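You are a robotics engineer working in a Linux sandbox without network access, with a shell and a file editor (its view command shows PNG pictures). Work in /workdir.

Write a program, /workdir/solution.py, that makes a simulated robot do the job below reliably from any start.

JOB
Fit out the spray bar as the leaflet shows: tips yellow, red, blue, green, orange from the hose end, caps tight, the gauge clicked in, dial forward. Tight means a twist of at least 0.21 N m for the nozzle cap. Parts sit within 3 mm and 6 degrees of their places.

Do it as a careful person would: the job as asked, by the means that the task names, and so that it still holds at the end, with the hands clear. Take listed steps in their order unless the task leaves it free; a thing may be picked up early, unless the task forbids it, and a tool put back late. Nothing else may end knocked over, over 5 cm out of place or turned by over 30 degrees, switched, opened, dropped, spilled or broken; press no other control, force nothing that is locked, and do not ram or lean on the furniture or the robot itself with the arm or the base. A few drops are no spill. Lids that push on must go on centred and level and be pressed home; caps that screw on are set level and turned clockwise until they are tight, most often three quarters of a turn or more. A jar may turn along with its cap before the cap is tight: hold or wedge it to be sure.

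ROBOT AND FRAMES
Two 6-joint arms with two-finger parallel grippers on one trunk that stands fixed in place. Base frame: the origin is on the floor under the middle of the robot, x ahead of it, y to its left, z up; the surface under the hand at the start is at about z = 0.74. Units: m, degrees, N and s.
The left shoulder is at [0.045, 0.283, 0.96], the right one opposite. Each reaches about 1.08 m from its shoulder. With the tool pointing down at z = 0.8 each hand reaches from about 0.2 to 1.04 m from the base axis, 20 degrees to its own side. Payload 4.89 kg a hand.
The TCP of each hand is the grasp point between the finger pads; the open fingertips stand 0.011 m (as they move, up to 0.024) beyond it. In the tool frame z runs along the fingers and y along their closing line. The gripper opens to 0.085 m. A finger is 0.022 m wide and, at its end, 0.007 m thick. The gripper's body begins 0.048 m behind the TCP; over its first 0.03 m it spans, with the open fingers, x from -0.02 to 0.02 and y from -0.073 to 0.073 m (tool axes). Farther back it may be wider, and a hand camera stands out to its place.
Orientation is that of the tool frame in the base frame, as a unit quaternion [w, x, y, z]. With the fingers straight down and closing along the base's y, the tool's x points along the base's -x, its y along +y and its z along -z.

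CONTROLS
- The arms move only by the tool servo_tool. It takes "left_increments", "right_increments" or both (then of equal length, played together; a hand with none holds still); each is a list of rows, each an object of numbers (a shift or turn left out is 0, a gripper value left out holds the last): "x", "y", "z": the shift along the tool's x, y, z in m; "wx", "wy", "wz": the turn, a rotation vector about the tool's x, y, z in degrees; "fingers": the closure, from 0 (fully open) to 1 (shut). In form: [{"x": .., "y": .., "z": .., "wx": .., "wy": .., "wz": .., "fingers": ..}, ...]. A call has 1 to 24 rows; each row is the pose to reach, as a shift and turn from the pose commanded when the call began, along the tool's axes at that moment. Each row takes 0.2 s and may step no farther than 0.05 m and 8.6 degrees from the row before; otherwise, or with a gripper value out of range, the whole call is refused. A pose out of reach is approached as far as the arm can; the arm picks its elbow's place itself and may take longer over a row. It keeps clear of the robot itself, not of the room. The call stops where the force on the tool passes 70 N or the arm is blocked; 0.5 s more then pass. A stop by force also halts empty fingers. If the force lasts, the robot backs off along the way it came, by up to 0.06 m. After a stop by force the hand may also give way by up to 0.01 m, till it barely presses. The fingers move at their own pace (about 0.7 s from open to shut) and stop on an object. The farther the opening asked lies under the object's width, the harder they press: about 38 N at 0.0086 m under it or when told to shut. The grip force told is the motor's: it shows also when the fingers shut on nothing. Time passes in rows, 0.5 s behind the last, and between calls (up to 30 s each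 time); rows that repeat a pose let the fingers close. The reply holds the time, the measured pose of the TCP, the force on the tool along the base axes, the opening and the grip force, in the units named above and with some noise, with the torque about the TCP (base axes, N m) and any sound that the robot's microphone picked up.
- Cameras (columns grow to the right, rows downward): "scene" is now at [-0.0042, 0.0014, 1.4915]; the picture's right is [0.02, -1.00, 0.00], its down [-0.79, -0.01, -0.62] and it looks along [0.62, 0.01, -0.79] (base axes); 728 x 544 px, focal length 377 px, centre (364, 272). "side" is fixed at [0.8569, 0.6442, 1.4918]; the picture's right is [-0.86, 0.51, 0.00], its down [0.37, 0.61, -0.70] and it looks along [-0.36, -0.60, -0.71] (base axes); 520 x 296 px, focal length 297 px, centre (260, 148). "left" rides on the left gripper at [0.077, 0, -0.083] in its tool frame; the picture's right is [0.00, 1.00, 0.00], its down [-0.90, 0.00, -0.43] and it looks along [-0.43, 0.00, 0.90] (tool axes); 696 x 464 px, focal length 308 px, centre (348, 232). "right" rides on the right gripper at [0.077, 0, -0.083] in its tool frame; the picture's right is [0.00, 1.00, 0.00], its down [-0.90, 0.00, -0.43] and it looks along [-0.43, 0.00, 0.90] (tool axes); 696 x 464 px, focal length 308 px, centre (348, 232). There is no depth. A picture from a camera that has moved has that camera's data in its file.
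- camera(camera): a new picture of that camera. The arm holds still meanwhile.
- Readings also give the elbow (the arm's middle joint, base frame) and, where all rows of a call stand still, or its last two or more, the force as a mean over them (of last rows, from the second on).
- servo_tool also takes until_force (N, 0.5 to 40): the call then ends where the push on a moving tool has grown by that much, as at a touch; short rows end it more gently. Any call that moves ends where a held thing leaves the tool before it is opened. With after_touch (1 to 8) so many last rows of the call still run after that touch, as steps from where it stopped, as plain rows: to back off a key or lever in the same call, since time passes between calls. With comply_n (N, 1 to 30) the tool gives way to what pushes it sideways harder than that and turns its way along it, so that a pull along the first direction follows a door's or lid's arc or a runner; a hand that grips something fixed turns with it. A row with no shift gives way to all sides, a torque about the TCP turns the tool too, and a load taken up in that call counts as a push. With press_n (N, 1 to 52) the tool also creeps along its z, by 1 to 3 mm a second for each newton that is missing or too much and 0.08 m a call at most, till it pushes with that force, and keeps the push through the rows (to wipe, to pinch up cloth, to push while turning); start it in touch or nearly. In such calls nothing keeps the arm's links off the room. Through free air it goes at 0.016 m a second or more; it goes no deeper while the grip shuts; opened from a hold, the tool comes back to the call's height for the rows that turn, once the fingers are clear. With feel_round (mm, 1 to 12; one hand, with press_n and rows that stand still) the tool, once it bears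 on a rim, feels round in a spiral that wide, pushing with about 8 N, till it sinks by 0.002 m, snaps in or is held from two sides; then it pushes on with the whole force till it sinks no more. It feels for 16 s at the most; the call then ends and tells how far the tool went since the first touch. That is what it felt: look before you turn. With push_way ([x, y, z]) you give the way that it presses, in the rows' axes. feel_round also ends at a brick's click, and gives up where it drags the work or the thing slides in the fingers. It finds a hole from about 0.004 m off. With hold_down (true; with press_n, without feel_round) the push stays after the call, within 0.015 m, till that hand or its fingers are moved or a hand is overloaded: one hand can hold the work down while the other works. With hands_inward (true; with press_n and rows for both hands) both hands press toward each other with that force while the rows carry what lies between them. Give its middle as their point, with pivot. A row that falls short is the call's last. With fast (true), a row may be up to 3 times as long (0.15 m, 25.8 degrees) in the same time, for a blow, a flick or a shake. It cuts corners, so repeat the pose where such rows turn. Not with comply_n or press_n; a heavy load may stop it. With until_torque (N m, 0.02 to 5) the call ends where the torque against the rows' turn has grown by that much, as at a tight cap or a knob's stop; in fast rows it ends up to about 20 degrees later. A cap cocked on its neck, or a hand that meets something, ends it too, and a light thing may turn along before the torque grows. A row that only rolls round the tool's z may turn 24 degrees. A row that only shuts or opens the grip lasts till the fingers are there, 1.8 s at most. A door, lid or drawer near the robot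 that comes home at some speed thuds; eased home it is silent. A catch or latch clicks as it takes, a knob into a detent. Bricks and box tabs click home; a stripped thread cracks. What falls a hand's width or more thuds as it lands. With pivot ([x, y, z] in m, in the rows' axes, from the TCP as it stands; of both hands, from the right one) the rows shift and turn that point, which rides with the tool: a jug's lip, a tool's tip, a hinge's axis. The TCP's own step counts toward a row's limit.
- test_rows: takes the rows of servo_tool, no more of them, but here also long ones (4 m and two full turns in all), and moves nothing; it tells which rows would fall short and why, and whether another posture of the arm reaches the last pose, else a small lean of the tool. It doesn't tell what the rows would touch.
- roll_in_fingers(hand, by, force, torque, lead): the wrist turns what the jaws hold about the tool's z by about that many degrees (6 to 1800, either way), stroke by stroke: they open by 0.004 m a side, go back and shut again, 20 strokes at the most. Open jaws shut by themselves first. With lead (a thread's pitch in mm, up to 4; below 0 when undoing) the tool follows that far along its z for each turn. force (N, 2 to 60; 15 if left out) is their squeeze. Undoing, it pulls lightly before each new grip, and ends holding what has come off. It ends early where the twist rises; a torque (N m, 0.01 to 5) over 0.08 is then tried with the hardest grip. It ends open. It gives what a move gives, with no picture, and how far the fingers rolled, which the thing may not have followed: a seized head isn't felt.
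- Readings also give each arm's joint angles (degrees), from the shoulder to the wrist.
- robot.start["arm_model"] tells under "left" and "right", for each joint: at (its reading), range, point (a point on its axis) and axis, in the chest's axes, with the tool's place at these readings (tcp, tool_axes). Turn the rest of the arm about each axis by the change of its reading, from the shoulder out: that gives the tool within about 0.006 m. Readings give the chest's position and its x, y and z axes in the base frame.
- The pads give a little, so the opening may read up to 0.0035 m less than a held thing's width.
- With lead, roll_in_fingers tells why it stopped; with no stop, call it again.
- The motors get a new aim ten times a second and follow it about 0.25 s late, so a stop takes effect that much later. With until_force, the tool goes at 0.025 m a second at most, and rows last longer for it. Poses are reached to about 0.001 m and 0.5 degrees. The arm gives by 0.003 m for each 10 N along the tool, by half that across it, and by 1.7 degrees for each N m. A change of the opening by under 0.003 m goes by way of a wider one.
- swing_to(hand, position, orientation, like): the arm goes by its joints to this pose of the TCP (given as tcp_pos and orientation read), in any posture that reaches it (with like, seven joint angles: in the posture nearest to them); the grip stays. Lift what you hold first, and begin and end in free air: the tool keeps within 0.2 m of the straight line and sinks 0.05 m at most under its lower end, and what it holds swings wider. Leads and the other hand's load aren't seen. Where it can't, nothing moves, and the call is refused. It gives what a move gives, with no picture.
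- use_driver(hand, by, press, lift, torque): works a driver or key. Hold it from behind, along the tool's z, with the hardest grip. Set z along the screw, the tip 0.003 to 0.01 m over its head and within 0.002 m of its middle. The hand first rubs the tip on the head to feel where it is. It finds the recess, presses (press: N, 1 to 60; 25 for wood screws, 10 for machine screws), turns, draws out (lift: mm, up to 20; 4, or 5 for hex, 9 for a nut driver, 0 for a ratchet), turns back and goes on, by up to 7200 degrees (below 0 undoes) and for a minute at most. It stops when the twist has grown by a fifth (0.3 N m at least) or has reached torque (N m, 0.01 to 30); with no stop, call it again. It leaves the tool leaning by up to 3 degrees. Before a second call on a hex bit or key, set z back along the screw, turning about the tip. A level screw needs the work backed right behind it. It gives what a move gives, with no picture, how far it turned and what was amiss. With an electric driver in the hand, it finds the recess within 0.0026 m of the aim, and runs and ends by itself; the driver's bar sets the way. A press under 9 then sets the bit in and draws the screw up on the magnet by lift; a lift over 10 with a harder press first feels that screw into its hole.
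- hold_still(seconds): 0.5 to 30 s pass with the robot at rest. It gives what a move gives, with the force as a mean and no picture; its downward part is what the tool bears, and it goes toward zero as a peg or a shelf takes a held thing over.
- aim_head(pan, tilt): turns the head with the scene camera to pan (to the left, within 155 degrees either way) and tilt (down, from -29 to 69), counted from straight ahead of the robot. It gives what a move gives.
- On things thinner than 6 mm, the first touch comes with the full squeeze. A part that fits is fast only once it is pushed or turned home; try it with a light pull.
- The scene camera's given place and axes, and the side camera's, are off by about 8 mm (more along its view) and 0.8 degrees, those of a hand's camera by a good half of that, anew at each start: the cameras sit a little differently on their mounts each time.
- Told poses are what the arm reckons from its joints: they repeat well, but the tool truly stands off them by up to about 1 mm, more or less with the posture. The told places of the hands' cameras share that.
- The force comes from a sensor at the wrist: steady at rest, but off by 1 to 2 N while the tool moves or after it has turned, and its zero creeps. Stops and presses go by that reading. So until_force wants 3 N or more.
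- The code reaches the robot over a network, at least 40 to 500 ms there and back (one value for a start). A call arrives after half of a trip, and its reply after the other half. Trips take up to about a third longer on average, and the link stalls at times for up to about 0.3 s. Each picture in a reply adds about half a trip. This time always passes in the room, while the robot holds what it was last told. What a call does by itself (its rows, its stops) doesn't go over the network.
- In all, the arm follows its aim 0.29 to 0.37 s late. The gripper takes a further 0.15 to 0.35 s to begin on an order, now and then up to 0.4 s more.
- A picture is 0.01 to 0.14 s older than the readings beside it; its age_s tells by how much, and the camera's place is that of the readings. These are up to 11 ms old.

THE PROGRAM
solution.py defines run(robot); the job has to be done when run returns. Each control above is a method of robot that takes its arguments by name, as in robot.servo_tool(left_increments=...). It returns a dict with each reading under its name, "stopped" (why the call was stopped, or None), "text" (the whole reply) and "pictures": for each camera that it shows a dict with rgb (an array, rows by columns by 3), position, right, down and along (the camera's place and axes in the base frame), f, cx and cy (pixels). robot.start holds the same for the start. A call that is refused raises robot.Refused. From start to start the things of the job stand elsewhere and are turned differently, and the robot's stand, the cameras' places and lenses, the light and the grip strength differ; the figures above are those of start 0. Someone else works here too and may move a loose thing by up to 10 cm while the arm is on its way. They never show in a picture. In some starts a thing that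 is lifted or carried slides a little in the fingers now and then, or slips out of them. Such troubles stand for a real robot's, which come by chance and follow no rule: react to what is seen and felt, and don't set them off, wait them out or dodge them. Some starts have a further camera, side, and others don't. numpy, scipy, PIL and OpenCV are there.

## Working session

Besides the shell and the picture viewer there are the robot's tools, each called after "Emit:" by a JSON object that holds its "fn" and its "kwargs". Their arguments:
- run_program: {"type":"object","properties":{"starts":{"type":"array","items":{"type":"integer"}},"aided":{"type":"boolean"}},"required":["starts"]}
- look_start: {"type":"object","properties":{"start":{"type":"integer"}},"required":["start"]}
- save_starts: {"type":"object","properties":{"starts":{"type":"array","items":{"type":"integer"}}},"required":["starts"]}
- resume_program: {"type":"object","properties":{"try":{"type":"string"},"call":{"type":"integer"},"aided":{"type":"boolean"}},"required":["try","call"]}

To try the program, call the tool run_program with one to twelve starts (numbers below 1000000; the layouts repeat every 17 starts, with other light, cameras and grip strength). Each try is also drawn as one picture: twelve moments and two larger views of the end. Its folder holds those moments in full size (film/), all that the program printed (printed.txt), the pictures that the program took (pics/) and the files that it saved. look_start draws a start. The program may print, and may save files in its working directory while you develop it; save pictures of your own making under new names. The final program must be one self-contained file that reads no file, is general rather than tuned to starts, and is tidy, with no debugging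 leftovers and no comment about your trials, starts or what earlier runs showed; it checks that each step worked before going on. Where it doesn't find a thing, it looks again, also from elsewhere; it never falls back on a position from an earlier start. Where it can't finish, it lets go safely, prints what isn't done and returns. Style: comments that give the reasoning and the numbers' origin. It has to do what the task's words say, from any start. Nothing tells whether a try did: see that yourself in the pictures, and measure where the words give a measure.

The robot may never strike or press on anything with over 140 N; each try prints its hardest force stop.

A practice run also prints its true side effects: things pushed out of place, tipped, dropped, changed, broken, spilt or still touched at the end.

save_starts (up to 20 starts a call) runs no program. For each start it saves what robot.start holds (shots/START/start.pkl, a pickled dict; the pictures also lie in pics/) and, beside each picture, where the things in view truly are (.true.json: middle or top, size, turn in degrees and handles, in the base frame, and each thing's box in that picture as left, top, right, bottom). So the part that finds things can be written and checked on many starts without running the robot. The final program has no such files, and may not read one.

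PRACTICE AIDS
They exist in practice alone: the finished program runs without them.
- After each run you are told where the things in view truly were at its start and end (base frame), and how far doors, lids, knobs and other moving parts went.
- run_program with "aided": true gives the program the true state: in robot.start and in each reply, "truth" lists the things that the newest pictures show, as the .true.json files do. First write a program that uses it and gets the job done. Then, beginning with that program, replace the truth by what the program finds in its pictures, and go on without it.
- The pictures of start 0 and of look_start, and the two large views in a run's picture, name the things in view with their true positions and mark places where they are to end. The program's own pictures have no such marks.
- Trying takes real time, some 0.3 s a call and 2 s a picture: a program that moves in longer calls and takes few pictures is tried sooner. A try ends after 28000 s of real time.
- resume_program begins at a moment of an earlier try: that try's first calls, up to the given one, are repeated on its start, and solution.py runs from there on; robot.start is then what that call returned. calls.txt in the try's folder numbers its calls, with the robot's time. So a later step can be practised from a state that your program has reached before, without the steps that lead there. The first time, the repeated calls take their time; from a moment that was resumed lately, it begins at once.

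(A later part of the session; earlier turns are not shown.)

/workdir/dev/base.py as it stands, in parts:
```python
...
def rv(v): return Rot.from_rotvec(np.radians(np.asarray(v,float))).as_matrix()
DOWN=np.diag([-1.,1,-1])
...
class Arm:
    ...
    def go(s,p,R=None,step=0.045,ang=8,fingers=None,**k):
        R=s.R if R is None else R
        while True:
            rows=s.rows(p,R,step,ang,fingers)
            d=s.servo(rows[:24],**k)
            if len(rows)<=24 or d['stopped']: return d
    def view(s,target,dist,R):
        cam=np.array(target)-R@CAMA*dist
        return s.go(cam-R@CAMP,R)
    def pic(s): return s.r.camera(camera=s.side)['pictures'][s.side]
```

Emit:
{"fn": "run_program", "kwargs": {"starts": [0], "aided": true}}

```text
start 0: the program ran to its end; ended at 14 s after 15 calls; force stops 0; side effects: none; picture: runs/002_start0/film.png
truly, at the start (base frame, m): nozzle strainer middle [0.583, 0.309, 0.754], turned 94.0 degrees; yellow nozzle tip middle [0.573, -0.071, 0.748], turned -87.0 degrees; nozzle strainer middle [0.569, 0.246, 0.754], turned 96.0 degrees; red nozzle tip middle [0.443, -0.077, 0.751], turned -127.0 degrees; nozzle strainer middle [0.512, 0.391, 0.754], turned 52.0 degrees; blue nozzle tip middle [0.781, -0.034, 0.748], turned 124.0 degrees; nozzle strainer middle [0.423, 0.08, 0.754], turned -33.0 degrees; green nozzle tip middle [0.547, -0.317, 0.751], turned -73.0 degrees; nozzle strainer middle [0.724, -0.206, 0.754], turned 116.0 degrees; orange nozzle tip middle [0.676, -0.416, 0.751], turned 54.0 degrees; nozzle cap middle [0.506, 0.006, 0.749], turned -78.0 degrees; nozzle cap middle [0.712, 0.369, 0.749], turned 126.0 degrees; nozzle cap middle [0.747, 0.063, 0.749], turned 129.0 degrees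; nozzle cap middle [0.457, -0.28, 0.749], turned 80.0 degrees; nozzle cap middle [0.744, -0.055, 0.749], turned -165.0 degrees; pressure gauge middle [0.615, -0.303, 0.776], turned 101.0 degrees
truly, at the end (base frame, m): nozzle strainer middle [0.583, 0.309, 0.754], turned 94.0 degrees; yellow nozzle tip middle [0.573, -0.071, 0.748], turned -87.0 degrees; nozzle strainer middle [0.569, 0.246, 0.754], turned 96.0 degrees; red nozzle tip middle [0.443, -0.077, 0.751], turned -127.0 degrees; nozzle strainer middle [0.512, 0.391, 0.754], turned 52.0 degrees; blue nozzle tip middle [0.781, -0.034, 0.748], turned 124.0 degrees; nozzle strainer middle [0.423, 0.08, 0.754], turned -33.0 degrees; green nozzle tip middle [0.547, -0.317, 0.751], turned -73.0 degrees; nozzle strainer middle [0.724, -0.206, 0.754], turned 116.0 degrees; orange nozzle tip middle [0.676, -0.416, 0.751], turned 54.0 degrees; nozzle cap middle [0.506, 0.006, 0.749], turned -78.0 degrees; nozzle cap middle [0.712, 0.369, 0.749], turned 126.0 degrees; nozzle cap middle [0.747, 0.063, 0.749], turned 129.0 degrees; nozzle cap middle [0.457, -0.28, 0.749], turned 80.0 degrees; nozzle cap middle [0.744, -0.055, 0.749], turned -165.0 degrees; pressure gauge middle [0.615, -0.303, 0.776], turned 101.0 degrees
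': -33.0, 'tilt': 0, 'foot_top_z': [0.74, 0.768]}, {'name': 'green nozzle tip', 'centre': [0.547, -0.317, 0.751], 'size': [0.018, 0.018, 0.022], 'yaw': -73.0, 'tilt': 0, 'foot_top_z': [0.74, 0.762]}, {'name': 'nozzle strainer', 'centre': [0.724, -0.206, 0.754], 'size': [0.018, 0.018, 0.028], 'yaw': 116.0, 'tilt': 0, 'foot_top_z': [0.74, 0.768]}, {'name': 'orange nozzle tip', 'centre': [0.676, -0.416, 0.751], 'size': [0.018, 0.018, 0.022], 'yaw': 54.0, 'tilt': 0, 'foot_top_z': [0.74, 0.762]}, {'name': 'nozzle cap', 'centre': [0.506, 0.006, 0.749], 'size': [0.033, 0.03, 0.018], 'yaw': -78.0, 'tilt': 0, 'foot_top_z': [0.74, 0.757]}, {'name': 'nozzle cap', 'centre': [0.712, 0.369, 0.749], 'size': [0.033, 0.03, 0.018], 'yaw': 126.0, 'tilt': 0, 'foot_top_z': [0.74, 0.757]}, {'name': 'nozzle cap', 'centre': [0.747, 0.063, 0.749], 'size': [0.033, 0.03, 0.018], 'yaw': 129.0, 'tilt': 0, 'foot_top_z': [0.74, 0.757]}, {'name': 'nozzle cap', 'centre': [0.457, -0.28, 0.749], 'size': [0.033, 0.03, 0.018], 'yaw': 80.0, 'tilt': 0, 'foot_top_z': [0.74, 0.757]}, {'name': 'nozzle cap', 'centre': [0.744, -0.055, 0.749], 'size': [0.033, 0.03, 0.018], 'yaw': -165.0, 'tilt': 0, 'foot_top_z': [0.74, 0.757]}, {'name': 'pressure gauge', 'centre': [0.615, -0.303, 0.776], 'size': [0.05, 0.022, 0.072], 'yaw': 101.0, 'tilt': 0, 'foot_top_z': [0.74, 0.812]}]
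time: 2.0
left_tcp_pos: [0.5772, 0.2292, 1.0241]
left_orientation: [0.0, -0.001, 1.0, -0.001]
left_contact_force: [0.5, -0.2, -0.4]
left_moment: [0.02, 0.07, 0.0]
left_width: 0.0852
left_grip_force: 0.1
left_joint angles: [6.1, 8.1, 0.0, 98.9, 107.0, 89.9, 6.2]
left_elbow: [0.1191, 0.407, 1.381]
right_tcp_pos: [0.4996, -0.4498, 1.0]
right_orientation: [0.002, -0.001, 1.0, 0.001]
right_contact_force: [0.5, -0.3, -0.7]
right_moment: [0.03, 0.09, 0.0]
right_width: 0.0852
right_grip_force: 0.0
right_joint angles: [-21.6, -6.4, 0.0, 117.4, 111.2, 89.8, -21.7]
right_elbow: [0.0189, -0.3962, 1.3821]
right joints allow a turn about the tool's z of: [190.0, -150.0]
chest position: [-0.0001, -0.0, 0.96]
chest axes: [[1.0, -0.0001, 0.0], [0.0001, 1.0, 0.0], [0.0, 0.0, 1.0]]
head pan, tilt: [1.0, 51.8] [] 0.8700158596038818
None [] 0.8302116394042969
0.8903927803039551
None [] 0.840259313583374
1.1282227039337158
None [] 0.6913535594940186
0.7877264022827148
None [] 0.7162432670593262
0.9019079208374023
None [] 0.7122292518615723
0.9709744453430176
None [] 0.6729147434234619
1.0936312675476074
None [] 0.6418628692626953
0.8721115589141846
taken
```

```bash
cd /workdir; ls -R runs/002_start0; cat runs/002_start0/calls.txt | cut -c1-250; head -c 600 runs/002_start0/printed.txt; python3 -c "
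import cv2,numpy as np,glob
f=sorted(glob.glob('runs/002_start0/pics/*left.png'))[-7:]
ims=[cv2.imread(x)[::-1,::-1] for x in f]
cv2.imwrite('dev/sheet.png',np.vstack([np.hstack(ims[1:4]),np.hstack(ims[6:3:-1])]))
"
```

```text
runs/002_start0:
calls.txt
film
film.png
pics
printed.txt
solution.py

runs/002_start0/film:
00_0s.png
01_0s.png
02_6s.png
03_6s.png
04_6s.png
05_6s.png
06_12s.png
07_12s.png
08_12s.png
09_12s.png
10_14s.png
11_14s.png

runs/002_start0/pics:
000_left.json
000_left.png
000_right.json
000_right.png
000_scene.json
000_scene.png
000_side.json
000_side.png
003_left.json
003_left.png
006_left.json
006_left.png
008_left.json
008_left.png
010_left.json
010_left.png
012_left.json
012_left.png
015_left.json
015_left.png
017_left.json
017_left.png
1 2.0 s servo_tool
2 4.0 s servo_tool
3 4.0 s camera
4 5.8 s servo_tool
5 5.9 s camera
6 7.3 s servo_tool
7 7.4 s camera
8 8.9 s servo_tool
9 8.9 s camera
10 10.4 s servo_tool
11 10.5 s camera
12 11.9 s servo_tool
13 12.0 s camera
14 13.5 s servo_tool
15 13.6 s camera
['Refused', '__class__', '__delattr__', '__dict__', '__dir__', '__doc__', '__eq__', '__firstlineno__', '__format__', '__ge__', '__getattr__', '__getattribute__', '__getstate__', '__gt__', '__hash__', '__init__', '__init_subclass__', '__le__', '__lt__', '__module__', '__ne__', '__new__', '__reduce__', '__reduce_ex__', '__repr__', '__setattr__', '__sizeof__', '__static_attributes__', '__str__', '__subclasshook__', '__weakref__', '_answer', '_n', 'start']
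[{'name': 'nozzle strainer', 'centre': [0.583, 0.309, 0.754], 'size': [0.018, 0.018, 0.028], 'yaw': 94.0, 'tilt': 0, 'foot_top_z': [0.74, 0.768
```

View /workdir/dev/sheet.png

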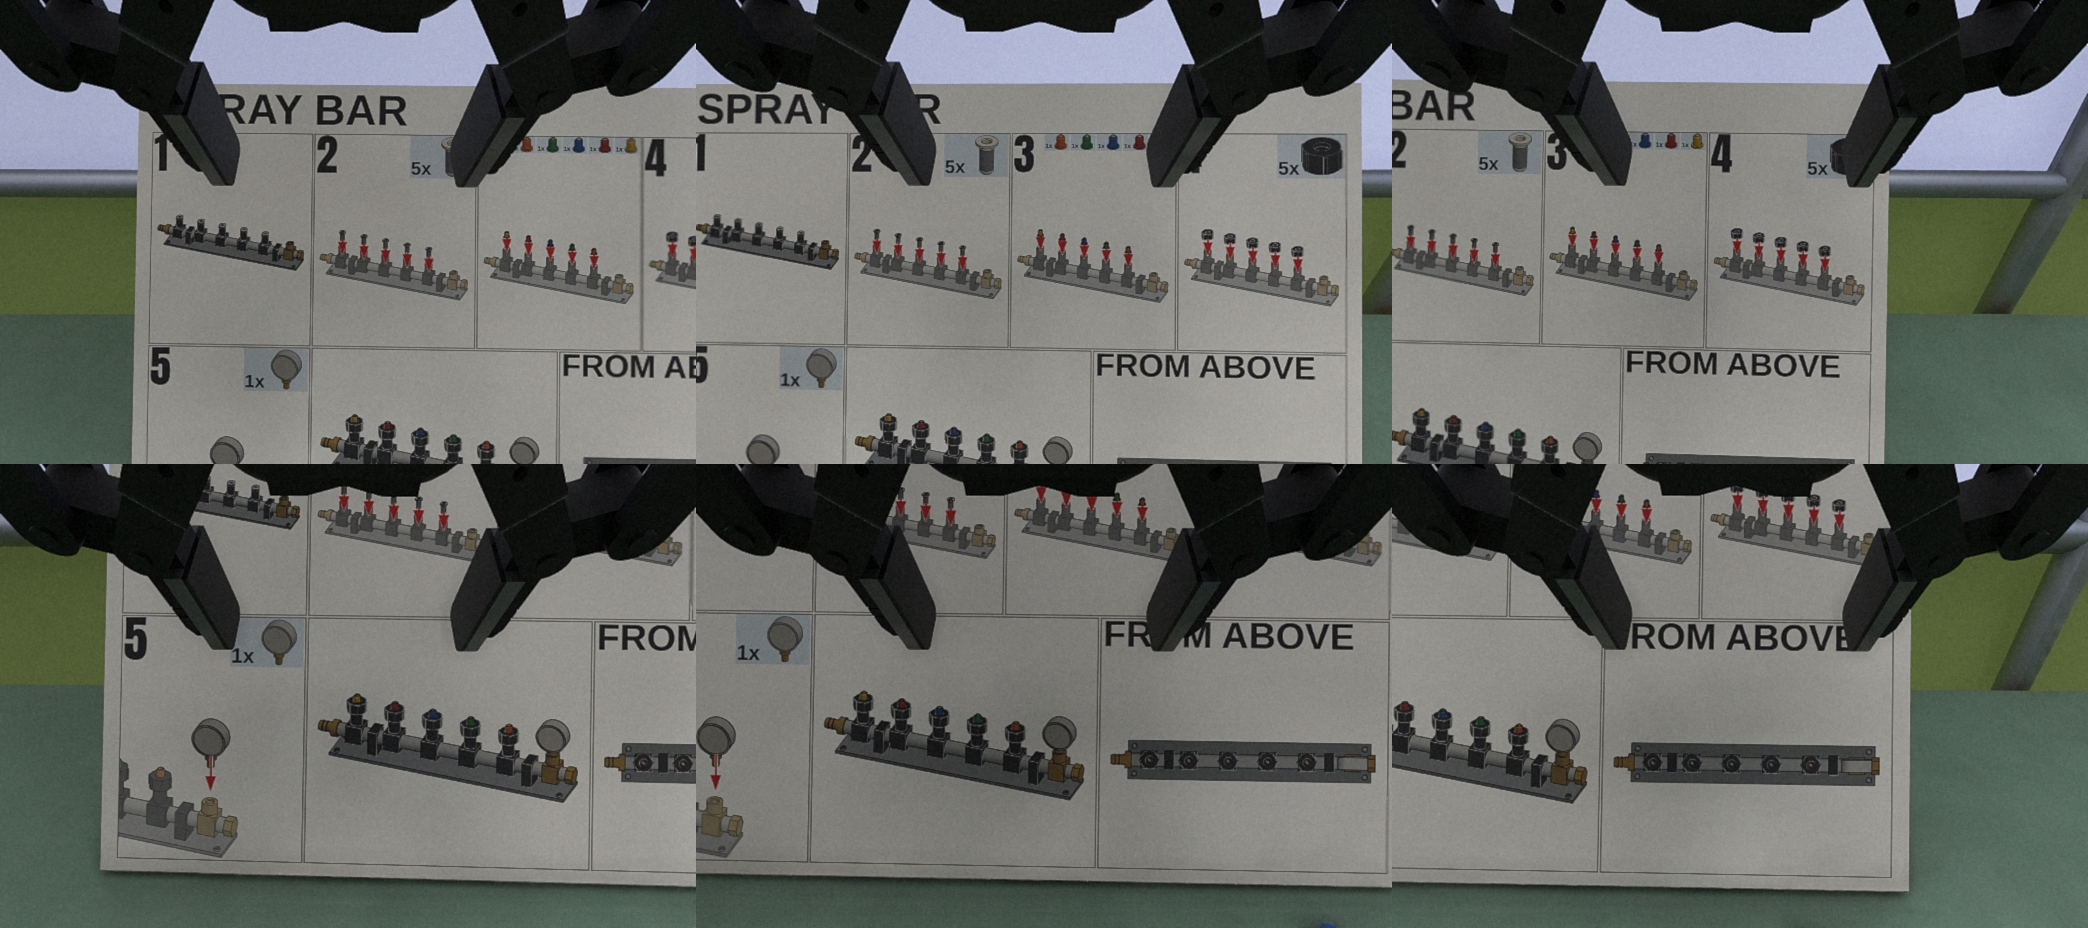

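```bash
cd /workdir; cat dev/base.py > solution.py; cat >> solution.py <<'E'
def run(robot):
    L=Arm(robot,'left'); R=Arm(robot,'right')
    def yaw(a): return rv([0,0,a])
    T=rv([0,-30,0])@DOWN
    g=[0.615,-0.303,0.775]
    for a in (11,101,-100,-150):
        R.go([R.p[0],R.p[1],0.95])
        R.view(g,0.28,yaw(a)@T)
        d=R.view(g,0.16,yaw(a)@T); print(d['stopped'],R.p); R.pic()
    R.go([R.p[0],R.p[1],0.95])
    R.go([0.6,-0.4,0.95],DOWN)
    for g in ([0.676,-0.416,0.75],[0.724,-0.206,0.754],[0.457,-0.28,0.75],[0.443,-0.077,0.75]):
        R.view(g,0.3,T); R.view(g,0.14,T); R.pic(); print(R.p); R.view(g,0.3,T)
    g=[0.63,-0.15,0.8]
    R.view(g,0.3,T); R.view(g,0.14,T); R.pic();R.view(g,0.14,rv([0,25,0])@DOWN); R.pic(); R.view(g,0.3,T)
    R.go([0.5,-0.45,1.0],DOWN)
    for g in ([0.63,0.15,0.8],[0.63,-0.05,0.8]):
        L.view(g,0.3,T); L.view(g,0.14,T); L.pic();L.view(g,0.14,rv([0,25,0])@DOWN); L.pic(); L.view(g,0.3,T)
    d=L.view([0.865,0.06,0.80],0.13,rv([0,-35,0])@DOWN); L.pic(); print(L.p)
E
```

```text
(no output)
```

Emit:
{"fn": "run_program", "kwargs": {"starts": [0], "aided": true}}

```text
start 0: the program ran to its end; ended at 74 s after 55 calls; force stops 0; side effects: nozzle bar leaflet is still touched; picture: runs/003_start0/film.png
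truly, at the start (base frame, m): nozzle strainer middle [0.583, 0.309, 0.754], turned 94.0 degrees; yellow nozzle tip middle [0.573, -0.071, 0.748], turned -87.0 degrees; nozzle strainer middle [0.569, 0.246, 0.754], turned 96.0 degrees; red nozzle tip middle [0.443, -0.077, 0.751], turned -127.0 degrees; nozzle strainer middle [0.512, 0.391, 0.754], turned 52.0 degrees; blue nozzle tip middle [0.781, -0.034, 0.748], turned 124.0 degrees; nozzle strainer middle [0.423, 0.08, 0.754], turned -33.0 degrees; green nozzle tip middle [0.547, -0.317, 0.751], turned -73.0 degrees; nozzle strainer middle [0.724, -0.206, 0.754], turned 116.0 degrees; orange nozzle tip middle [0.676, -0.416, 0.751], turned 54.0 degrees; nozzle cap middle [0.506, 0.006, 0.749], turned -78.0 degrees; nozzle cap middle [0.712, 0.369, 0.749], turned 126.0 degrees; nozzle cap middle [0.747, 0.063, 0.749], turned 129.0 degrees; nozzle cap middle [0.457, -0.28, 0.749], turned 80.0 degrees; nozzle cap middle [0.744, -0.055, 0.749], turned -165.0 degrees; pressure gauge middle [0.615, -0.303, 0.776], turned 101.0 degrees
truly, at the end (base frame, m): nozzle strainer middle [0.583, 0.309, 0.754], turned 94.0 degrees; yellow nozzle tip middle [0.573, -0.071, 0.748], turned -87.0 degrees; nozzle strainer middle [0.569, 0.246, 0.754], turned 96.0 degrees; red nozzle tip middle [0.443, -0.077, 0.751], turned -127.0 degrees; nozzle strainer middle [0.512, 0.391, 0.754], turned 52.0 degrees; blue nozzle tip middle [0.781, -0.034, 0.748], turned 124.0 degrees; nozzle strainer middle [0.423, 0.08, 0.754], turned -33.0 degrees; green nozzle tip middle [0.547, -0.317, 0.751], turned -73.0 degrees; nozzle strainer middle [0.724, -0.206, 0.754], turned 116.0 degrees; orange nozzle tip middle [0.714, -0.487, 0.748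], turned -100.0 degrees; nozzle cap middle [0.506, 0.006, 0.749], turned -78.0 degrees; nozzle cap middle [0.712, 0.369, 0.749], turned 126.0 degrees; nozzle cap middle [0.747, 0.063, 0.749], turned 129.0 degrees; nozzle cap middle [0.457, -0.28, 0.749], turned 80.0 degrees; nozzle cap middle [0.744, -0.055, 0.749], turned -165.0 degrees; pressure gauge middle [0.615, -0.303, 0.776], turned 101.0 degrees
None [ 0.5918 -0.3081  0.8315]
None [ 0.6204 -0.3261  0.831 ]
None [ 0.6274 -0.2551  0.9251]
None [ 0.6298 -0.2547  0.9461]
[ 0.6687 -0.4147  0.7953]
[ 0.7162 -0.2064  0.7996]
[ 0.3788 -0.2658  0.8822]
[ 0.4359 -0.0776  0.7958]
[0.8612 0.0602 0.8411]
```

```bash
cd /workdir; cat > dev/sheet.py <<'E'
import cv2,numpy as np,glob,sys
def sheet(ims,n,out='dev/sheet.png'):
    ims=list(ims)
    while len(ims)%n: ims.append(np.zeros_like(ims[0]))
    cv2.imwrite(out,np.vstack([np.hstack(ims[i:i+n]) for i in range(0,len(ims),n)]))
E
python3 -c "
import sys; sys.path.insert(0,'dev')
from sheet import *
f=sorted(glob.glob('runs/003_start0/pics/*.png'))[4:]
print(f)
ims=[cv2.imread(x)[::-1,::-1][60:400,130:566] for x in f]
sheet(ims,4)
"
```

```text
['runs/003_start0/pics/004_right.png', 'runs/003_start0/pics/009_right.png', 'runs/003_start0/pics/014_right.png', 'runs/003_start0/pics/019_right.png', 'runs/003_start0/pics/025_right.png', 'runs/003_start0/pics/030_right.png', 'runs/003_start0/pics/035_right.png', 'runs/003_start0/pics/040_right.png', 'runs/003_start0/pics/045_right.png', 'runs/003_start0/pics/047_right.png', 'runs/003_start0/pics/053_left.png', 'runs/003_start0/pics/056_left.png', 'runs/003_start0/pics/061_left.png', 'runs/003_start0/pics/063_left.png', 'runs/003_start0/pics/067_left.png']
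```

View /workdir/dev/sheet.png

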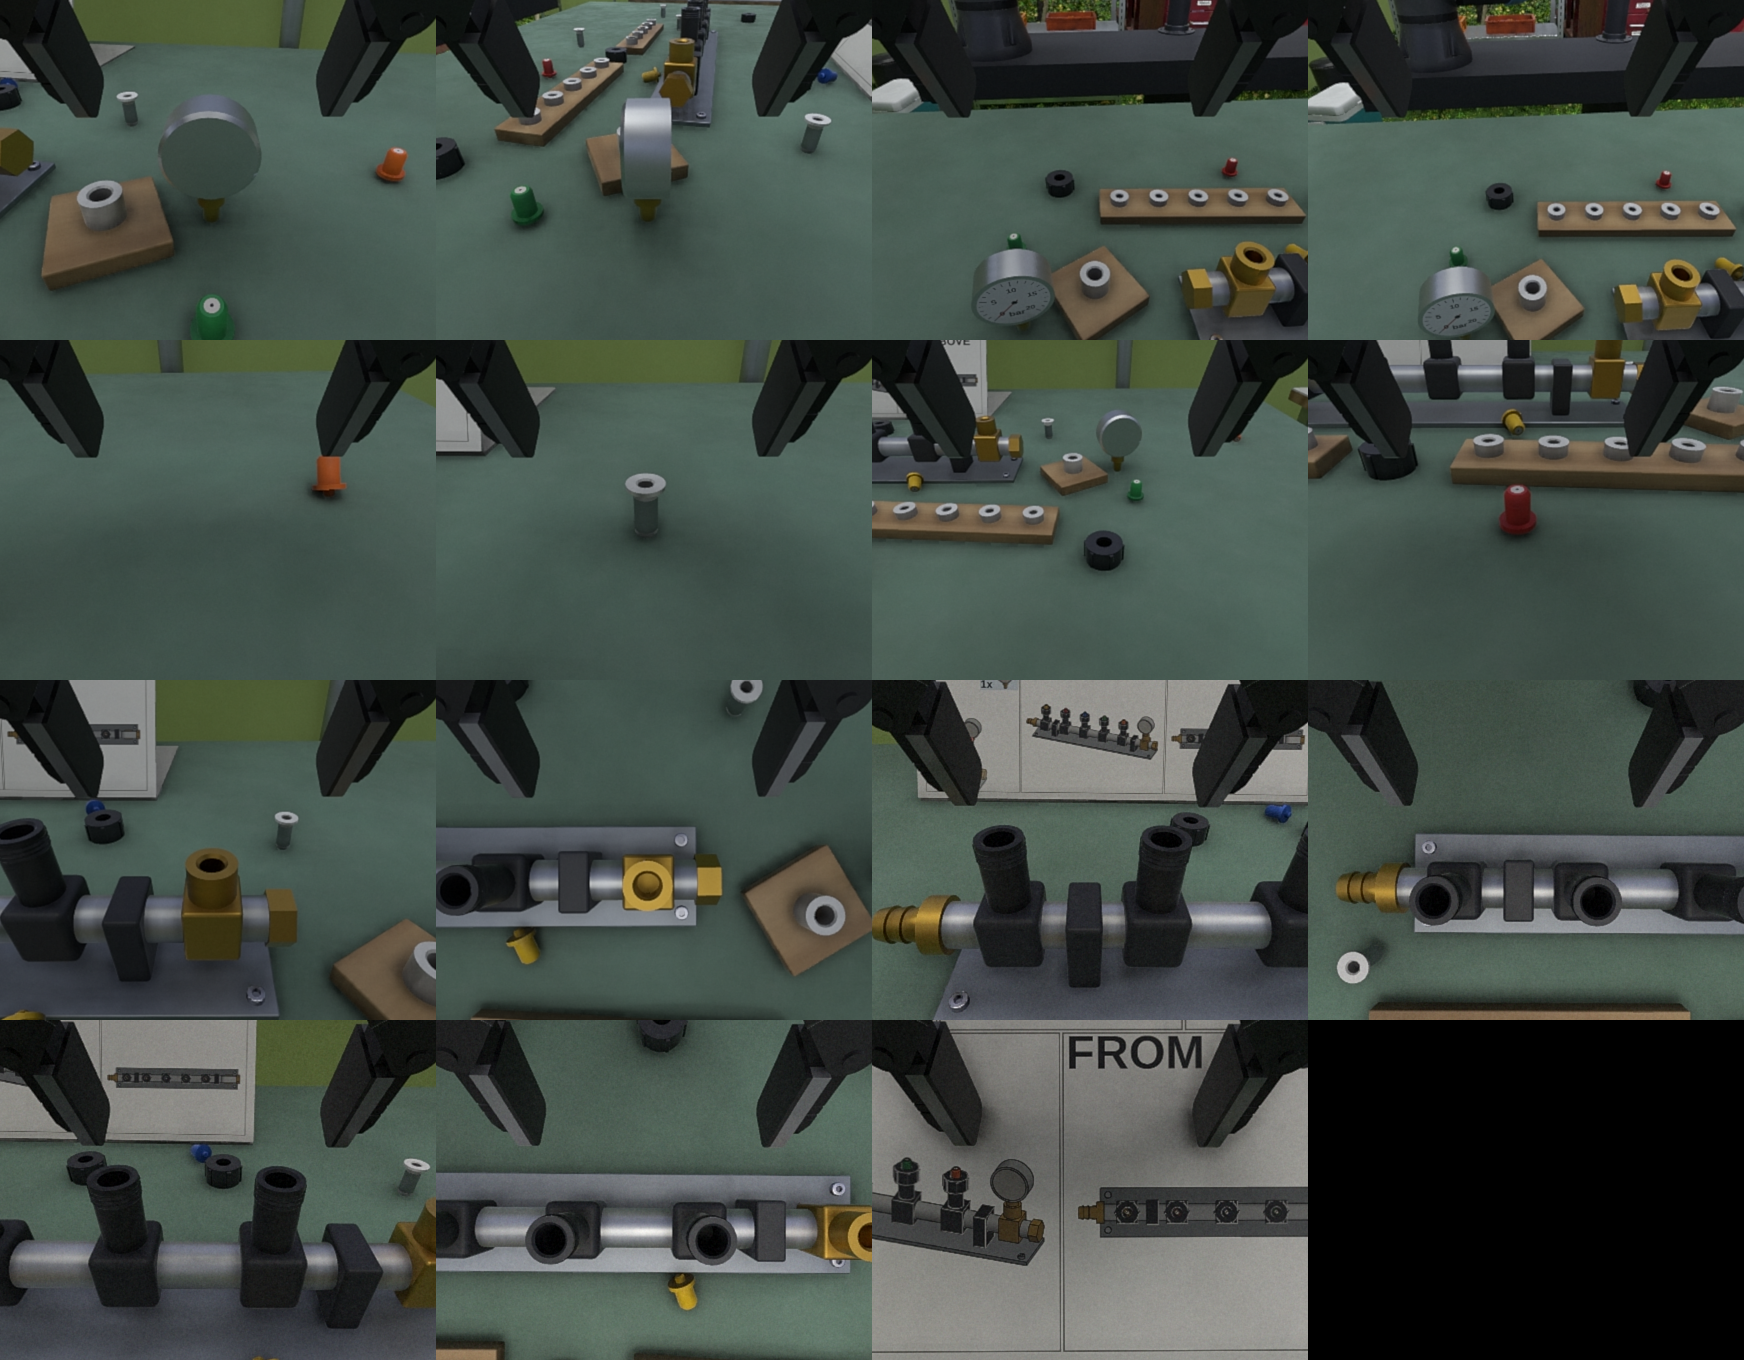

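```bash
cd /workdir; cat >> dev/sheet.py <<'E'
import json
def load(f):
    c=json.load(open(f[:-4]+'.json'))
    for k in ('position','right','down','along'): c[k]=np.array(c[k])
    c['rgb']=cv2.imread(f)[:,:,::-1].copy(); return c
def proj(c,P):
    d=np.asarray(P,float)-c['position']; z=d@c['along']
    return np.stack([c['cx']+c['f']*(d@c['right'])/z,c['cy']+c['f']*(d@c['down'])/z],-1)
def crop(im,u,v,h,size=400,gain=1):
    k=size/(2*h)
    M=np.array([[-k,0,size/2+k*u],[0,-k,size/2+k*v]])
    return np.clip(cv2.warpAffine(im,M,(size,size),flags=cv2.INTER_CUBIC).astype(float)*gain,0,255).astype(np.uint8)
def zoom(f,P,r,size=400,gain=1.5):
    c=load(f) if isinstance(f,str) else f
    u,v=proj(c,P); h=c['f']*r/((np.array(P)-c['position'])@c['along'])
    return crop(c['rgb'][:,:,::-1].copy(),u,v,h,size,gain)
E
python3 -c "
import sys; sys.path.insert(0,'dev')
from sheet import *
p='runs/003_start0/pics/'
ims=[crop(cv2.imread(p+'067_left.png'),695-130-140,463-60-165,40,gain=1.5),
zoom(p+'004_right.png',[0.615,-0.303,0.776],0.045),zoom(p+'009_right.png',[0.615,-0.303,0.776],0.045),zoom(p+'014_right.png',[0.615,-0.303,0.776],0.045),
zoom(p+'025_right.png',[0.714,-0.487,0.748],0.025),zoom(p+'030_right.png',[0.724,-0.206,0.754],0.02),zoom(p+'040_right.png',[0.443,-0.077,0.751],0.02),zoom(p+'035_right.png',[0.457,-0.28,0.749],0.03,gain=3),
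zoom(p+'047_right.png',[0.573,-0.071,0.748],0.02),zoom(p+'063_left.png',[0.573,-0.071,0.748],0.02),zoom(p+'056_left.png',[0.569,0.246,0.76],0.02),zoom(p+'047_right.png',[0.62,-0.148,0.8],0.025),
]
sheet(ims,4)
"
```

```text
(no output)
```

View /workdir/dev/sheet.png

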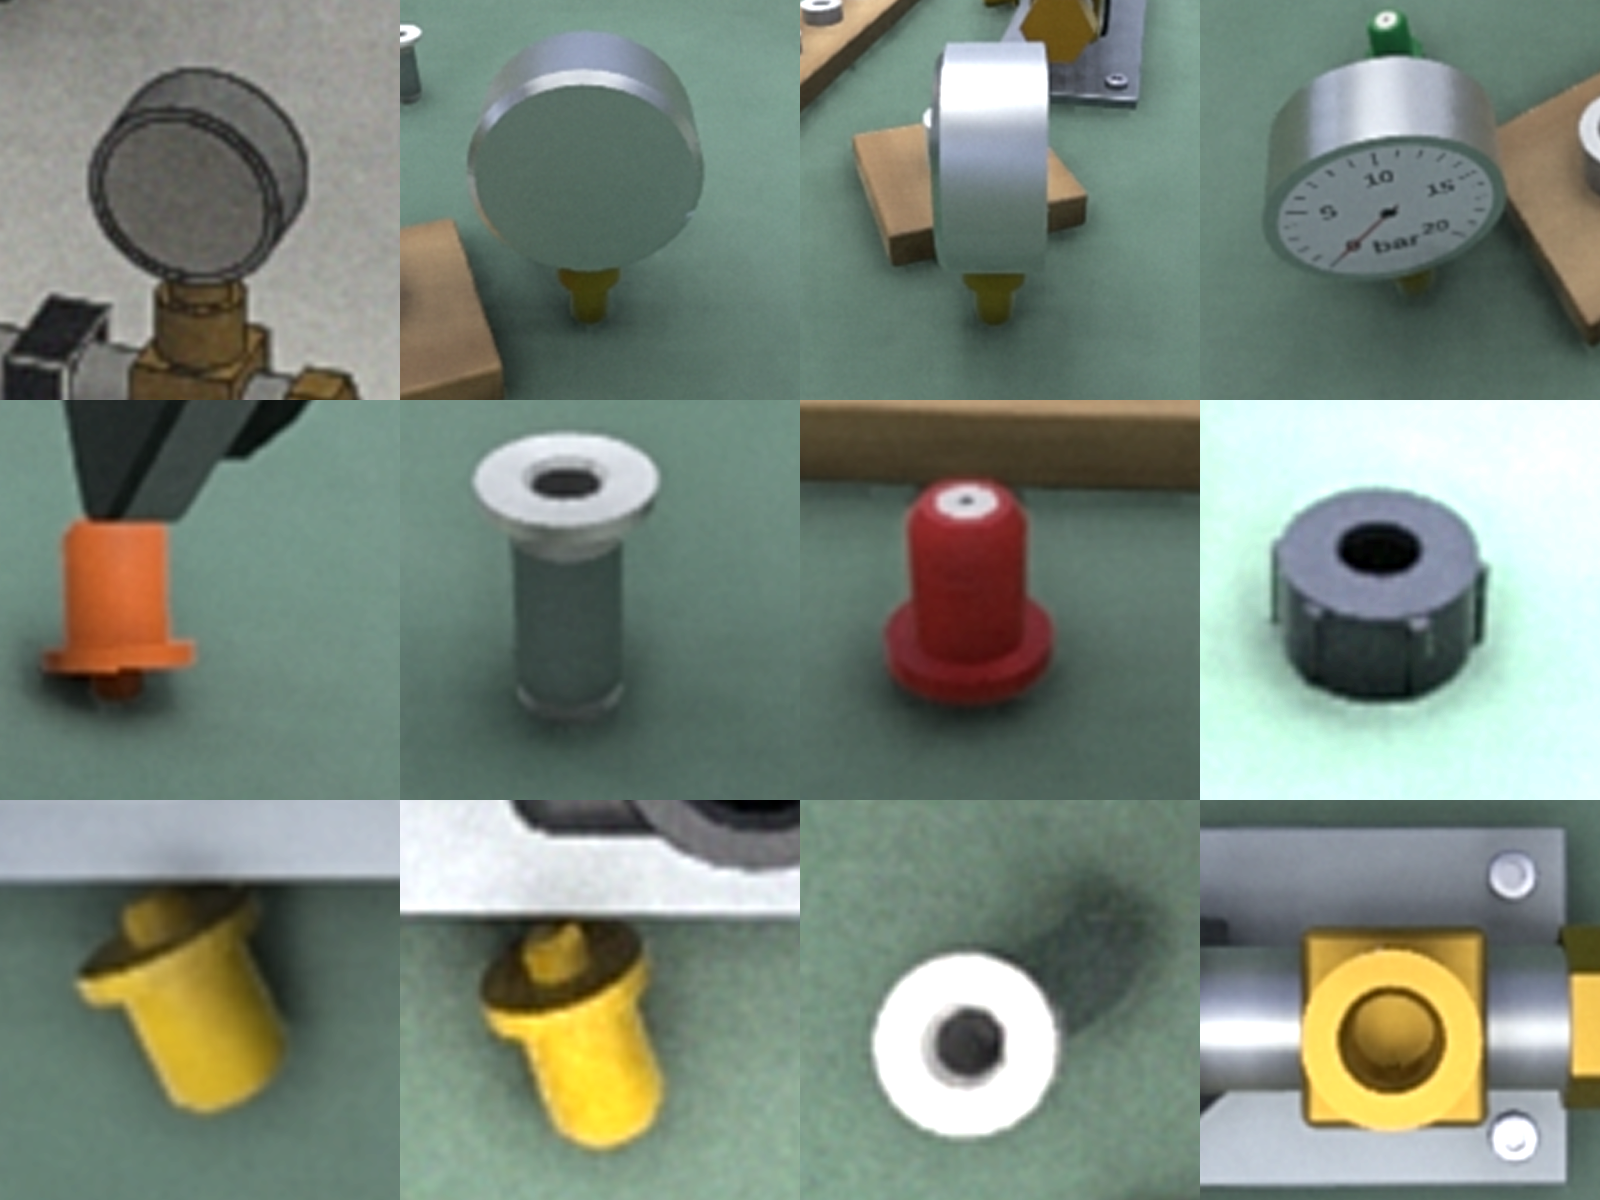

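View /workdir/runs/003_start0/film.png

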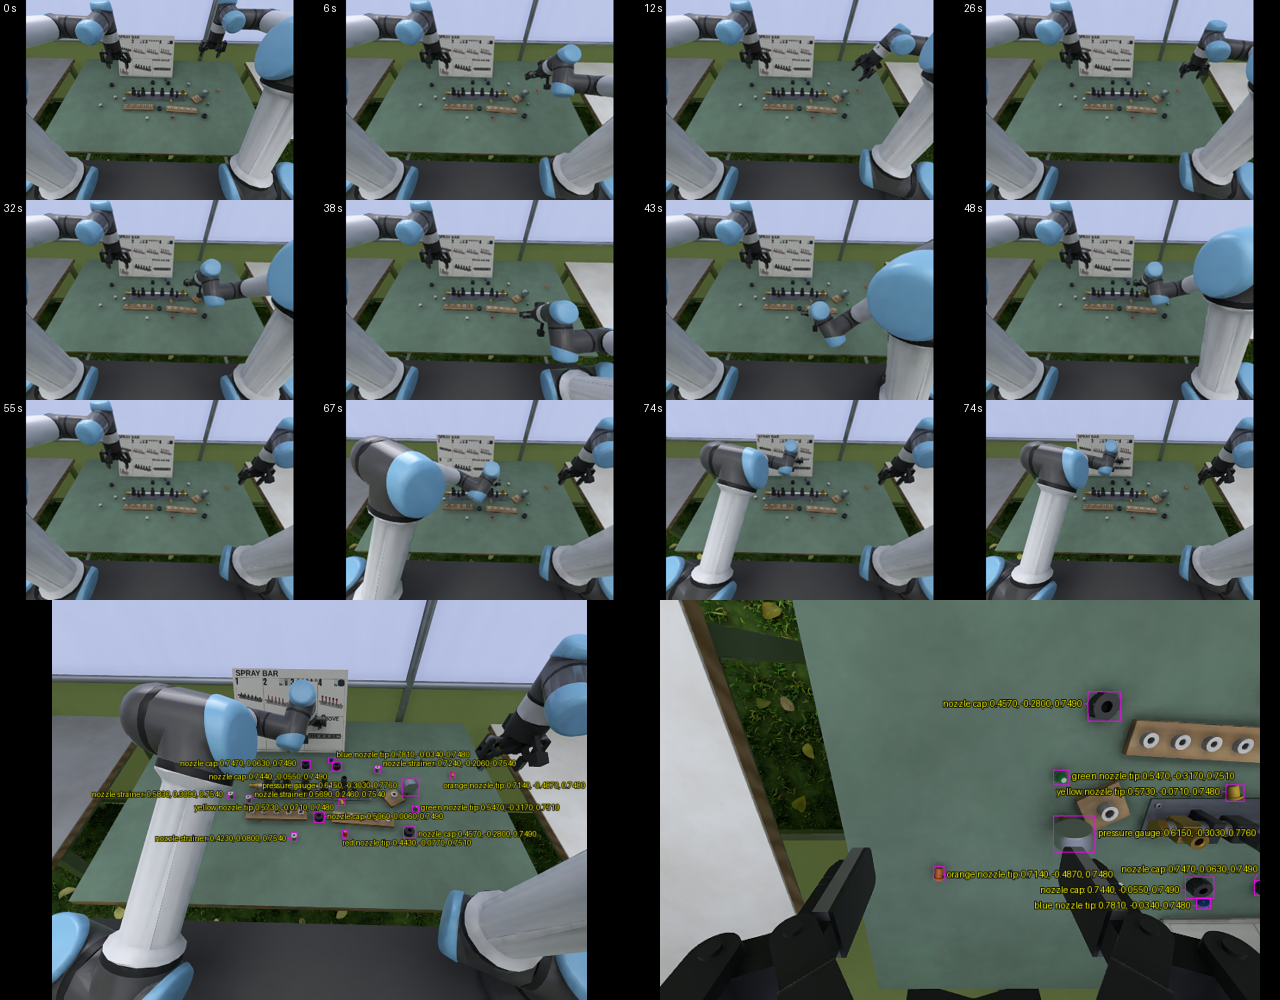

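```bash
cd /workdir
cat > dev/base.py <<'E'
import numpy as np, pickle, time
from scipy.spatial.transform import Rotation as Rot
def q2R(q): return Rot.from_quat([q[1],q[2],q[3],q[0]]).as_matrix()
def rv(v): return Rot.from_rotvec(np.radians(np.asarray(v,float))).as_matrix()
def logR(R): return np.degrees(Rot.from_matrix(R).as_rotvec())
DOWN=np.diag([-1.,1,-1])
CAMP=np.array([0.077,0,-0.083]); CAMA=np.array([-0.4305,0,0.9026])
def ori(yaw,pitch=0,roll=0): return rv([0,0,yaw])@rv([roll,0,0])@rv([0,-pitch,0])@DOWN
def split(R):
    z=R[:,2]; ax=np.cross([0,0,-1],z); s=np.linalg.norm(ax)
    lean=ax/max(s,1e-9)*np.degrees(np.arctan2(s,-z[2]))
    return lean, logR(rv(lean).T@R@DOWN)[2]
class Arm:
    def __init__(s,robot,side):
        s.r=robot; s.side=side; s.upd(robot.start); s.base=np.array([0.06,0.42 if side=='left' else -0.42])
    def upd(s,d):
        s.d=d; s.p=np.array(d[s.side+'_tcp_pos']); s.R=q2R(d[s.side+'_orientation']); s.F=np.array(d[s.side+'_contact_force']); s.M=np.array(d[s.side+'_moment']); s.w=d[s.side+'_width']; s.g=d[s.side+'_grip_force']; return d
    def unw(s,p,yaw):
        d=np.array(p[:2])-s.base; az=np.degrees(np.arctan2(d[1],d[0])+np.sign(s.base[1])*np.arcsin(0.133/np.linalg.norm(d)))
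        return az+(yaw-az+180)%360-180
    def rows(s,p,R,step=0.045,ang=7.5,fingers=None):
        p=np.array(p,float); l0,y0=split(s.R); l1,y1=split(R); y0=s.unw(s.p,y0); y1=s.unw(p,y1)
        n=max(1,int(np.ceil(max(np.linalg.norm(p-s.p)/step,(np.linalg.norm(l1-l0)+abs(y1-y0))/ang))))
        o=[]
        for i in range(1,n+1):
            t=i/n; Ri=rv(l0+(l1-l0)*t)@ori(y0+(y1-y0)*t)
            r=dict(zip(['x','y','z','wx','wy','wz'],map(float,np.r_[s.R.T@(p-s.p)*t,logR(s.R.T@Ri)])))
            if fingers is not None: r['fingers']=fingers
            o.append(r)
        return o
    def servo(s,rows,**k): return s.upd(s.r.servo_tool(**{s.side+'_increments':rows},**k))
    def go(s,p,R=None,step=0.045,ang=7.5,fingers=None,**k):
        R=s.R if R is None else R
        for _ in range(5):
            rows=s.rows(p,R,step,ang,fingers)
            d=s.servo(rows[:23],**k)
            if len(rows)<=23 or d['stopped']: break
        s.err=np.r_[(s.p-p)*1000,logR(s.R@R.T)].round(2)
        return d
    def view(s,target,dist,R):
        cam=np.array(target)-R@CAMA*dist
        return s.go(cam-R@CAMP,R)
    def grip(s,w): return s.servo([{'fingers':float(np.clip(1-w/0.085,0,1))}])
    def pic(s): return s.r.camera(camera=s.side)['pictures'][s.side]
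E
cat dev/base.py > solution.py; cat >> solution.py <<'E'
def run(robot):
    L=Arm(robot,'left'); R=Arm(robot,'right')
    R.go([0.5,-0.5,1.05],DOWN)
    for A,sg in ((L,1),(R,-1)):
        for g,dist,o in [((0.62,0.03,0.8),0.3,ori(0,-25)),((0.62,0.03,0.8),0.3,ori(0)),((0.62,0.03,0.8),0.22,ori(0)),((0.62,0.03,0.8),0.22,ori(sg*60)),((0.62,0.03,0.8),0.22,ori(-sg*60)),((0.62,0.03,0.8),0.22,ori(-sg*120)),((0.62,0.03,0.8),0.22,ori(-sg*179)),((0.62,0.03,0.8),0.22,ori(-sg*90,25)),((0.62,0.1,0.8),0.2,ori(0,35)),((0.62,-0.1,0.8),0.2,ori(0,35)),((0.62,0.1,0.8),0.18,ori(0,-25)),((0.62,-0.1,0.8),0.18,ori(0,-25)),((0.5,0.0,0.75),0.22,ori(0,-25)),((0.8,0.05,0.8),0.4,ori(-sg*90,0))]:
            A.view(g,dist,o); e=A.err; 
            p=A.p-e[:3]/1000; A.go(p,o); e2=A.err; A.go(p,o); print(A.side,e,e2,A.err); A.pic()
        A.go([0.45,0.5*sg,1.05],DOWN)
    for w in (0.085,0.06,0.04,0.03,0.018,0.012,0.0):
        L.go([0.42,0.25,0.775]); L.grip(w); L.go([0.42,0.25,0.77],DOWN)
        d=L.go([0.42,0.25,0.745],DOWN,step=0.0015,until_force=4); print(w,L.w,L.p,L.F,d['stopped'],d['time'])
    print(d['text'])
    L.go([0.42,0.25,1.0],fingers=0)
    for yw in (0,90):
        R.go([0.55,-0.12,0.98],ori(yw))
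        L.view([0.55,-0.12,1.02],0.25,ori(-90,50))
        for w in (0.085,0.04,0.012):
            R.grip(w); L.pic(); print(R.p,R.d['right_orientation'],R.w)
E
```

```text
(no output)
```

Emit:
{"fn": "run_program", "kwargs": {"starts": [0], "aided": true}}

```text
start 0: the program ran to its end; ended at 209 s after 160 calls; force stops 0; side effects: none; picture: runs/004_start0/film.png
truly, at the start (base frame, m): nozzle strainer middle [0.583, 0.309, 0.754], turned 94.0 degrees; yellow nozzle tip middle [0.573, -0.071, 0.748], turned -87.0 degrees; nozzle strainer middle [0.569, 0.246, 0.754], turned 96.0 degrees; red nozzle tip middle [0.443, -0.077, 0.751], turned -127.0 degrees; nozzle strainer middle [0.512, 0.391, 0.754], turned 52.0 degrees; blue nozzle tip middle [0.781, -0.034, 0.748], turned 124.0 degrees; nozzle strainer middle [0.423, 0.08, 0.754], turned -33.0 degrees; green nozzle tip middle [0.547, -0.317, 0.751], turned -73.0 degrees; nozzle strainer middle [0.724, -0.206, 0.754], turned 116.0 degrees; orange nozzle tip middle [0.676, -0.416, 0.751], turned 54.0 degrees; nozzle cap middle [0.506, 0.006, 0.749], turned -78.0 degrees; nozzle cap middle [0.712, 0.369, 0.749], turned 126.0 degrees; nozzle cap middle [0.747, 0.063, 0.749], turned 129.0 degrees; nozzle cap middle [0.457, -0.28, 0.749], turned 80.0 degrees; nozzle cap middle [0.744, -0.055, 0.749], turned -165.0 degrees; pressure gauge middle [0.615, -0.303, 0.776], turned 101.0 degrees
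truly, at the end (base frame, m): nozzle strainer middle [0.583, 0.309, 0.754], turned 94.0 degrees; yellow nozzle tip middle [0.573, -0.071, 0.748], turned -87.0 degrees; nozzle strainer middle [0.569, 0.246, 0.754], turned 96.0 degrees; red nozzle tip middle [0.443, -0.077, 0.751], turned -127.0 degrees; nozzle strainer middle [0.512, 0.391, 0.754], turned 52.0 degrees; blue nozzle tip middle [0.781, -0.034, 0.748], turned 124.0 degrees; nozzle strainer middle [0.423, 0.08, 0.754], turned -33.0 degrees; green nozzle tip middle [0.547, -0.317, 0.751], turned -73.0 degrees; nozzle strainer middle [0.724, -0.206, 0.754], turned 116.0 degrees; orange nozzle tip middle [0.676, -0.416, 0.751], turned 54.0 degrees; nozzle cap middle [0.506, 0.006, 0.749], turned -78.0 degrees; nozzle cap middle [0.712, 0.369, 0.749], turned 126.0 degrees; nozzle cap middle [0.747, 0.063, 0.749], turned 129.0 degrees; nozzle cap middle [0.457, -0.28, 0.749], turned 80.0 degrees; nozzle cap middle [0.744, -0.055, 0.749], turned -165.0 degrees; pressure gauge middle [0.615, -0.303, 0.776], turned 101.0 degrees
uch as was asked; the commanded pose now lies on the row's line, as far along as the tool got 158.5
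0.04 0.0404 [0.4204 0.2503 0.7622] [0.4 1.  0. ] stopped in row 8 (left hand): the force on the tool changed by as much as was asked; the commanded pose now lies on the row's line, as far along as the tool got 164.1
0.03 0.0304 [0.4203 0.2501 0.7634] [-0.3 -0.4 -0.5] stopped in row 7 (left hand): the force on the tool changed by as much as was asked; the commanded pose now lies on the row's line, as far along as the tool got 169.5
0.018 0.0185 [0.4204 0.25   0.7643] [ 0.7  0.5 -0.1] stopped in row 6 (left hand): the force on the tool changed by as much as was asked; the commanded pose now lies on the row's line, as far along as the tool got 174.7
0.012 0.0123 [0.4201 0.2491 0.7643] [-0.1  1.1  1. ] stopped in row 7 (left hand): the force on the tool changed by as much as was asked; the commanded pose now lies on the row's line, as far along as the tool got 180.0
0.0 0.0 [0.4201 0.2504 0.7638] [-0.4  0.   0.8] stopped in row 7 (left hand): the force on the tool changed by as much as was asked; the commanded pose now lies on the row's line, as far along as the tool got 185.4
time: 185.4
left_tcp_pos: [0.4201, 0.2504, 0.7638]
left_orientation: [0.0, 0.001, 1.0, 0.0]
left_contact_force: [-0.4, 0.0, 0.8]
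left_moment: [-0.02, -0.09, 0.02]
left_width: 0.0
left_grip_force: 26.7
left_joint angles: [5.5, 16.7, 0.0, 140.4, 157.1, 90.0, 5.5]
left_elbow: [0.1811, 0.4009, 1.367]
right_tcp_pos: [0.4488, -0.4998, 1.0502]
right_orientation: [0.0, 0.001, 1.0, 0.0]
right_contact_force: [0.4, -0.2, -0.3]
right_moment: [0.03, 0.06, 0.0]
right_width: 0.0852
right_grip_force: 0.0
right_joint angles: [-31.4, -15.1, 0.0, 116.6, 101.5, 90.0, -31.2]
right_elbow: [-0.0309, -0.3561, 1.37]
left joints allow a turn about the tool's z of: [180.0, -170.0]
chest position: [-0.0, -0.0, 0.96]
chest axes: [[1.0, 0.0, 0.0], [0.0, 1.0, 0.0], [0.0, 0.0, 1.0]]
head pan, tilt: [1.0, 51.8]
stopped in row 7 (left hand): the force on the tool changed by as much as was asked; the commanded pose now lies on the row's line, as far along as the tool got
[ 0.5493 -0.1197  0.9804] [0.001, 0.001, 1.0, 0.001] 0.0852
[ 0.5494 -0.1197  0.9805] [-0.002, 0.001, 1.0, 0.001] 0.04
[ 0.5494 -0.1197  0.9804] [-0.002, 0.001, 1.0, 0.001] 0.012
[ 0.5495 -0.1202  0.9798] [0.002, 0.707, -0.707, 0.0] 0.0852
[ 0.5495 -0.1202  0.9799] [0.002, 0.707, -0.707, 0.0] 0.04
[ 0.5495 -0.1202  0.9799] [0.002, 0.707, -0.707, 0.0] 0.012
```

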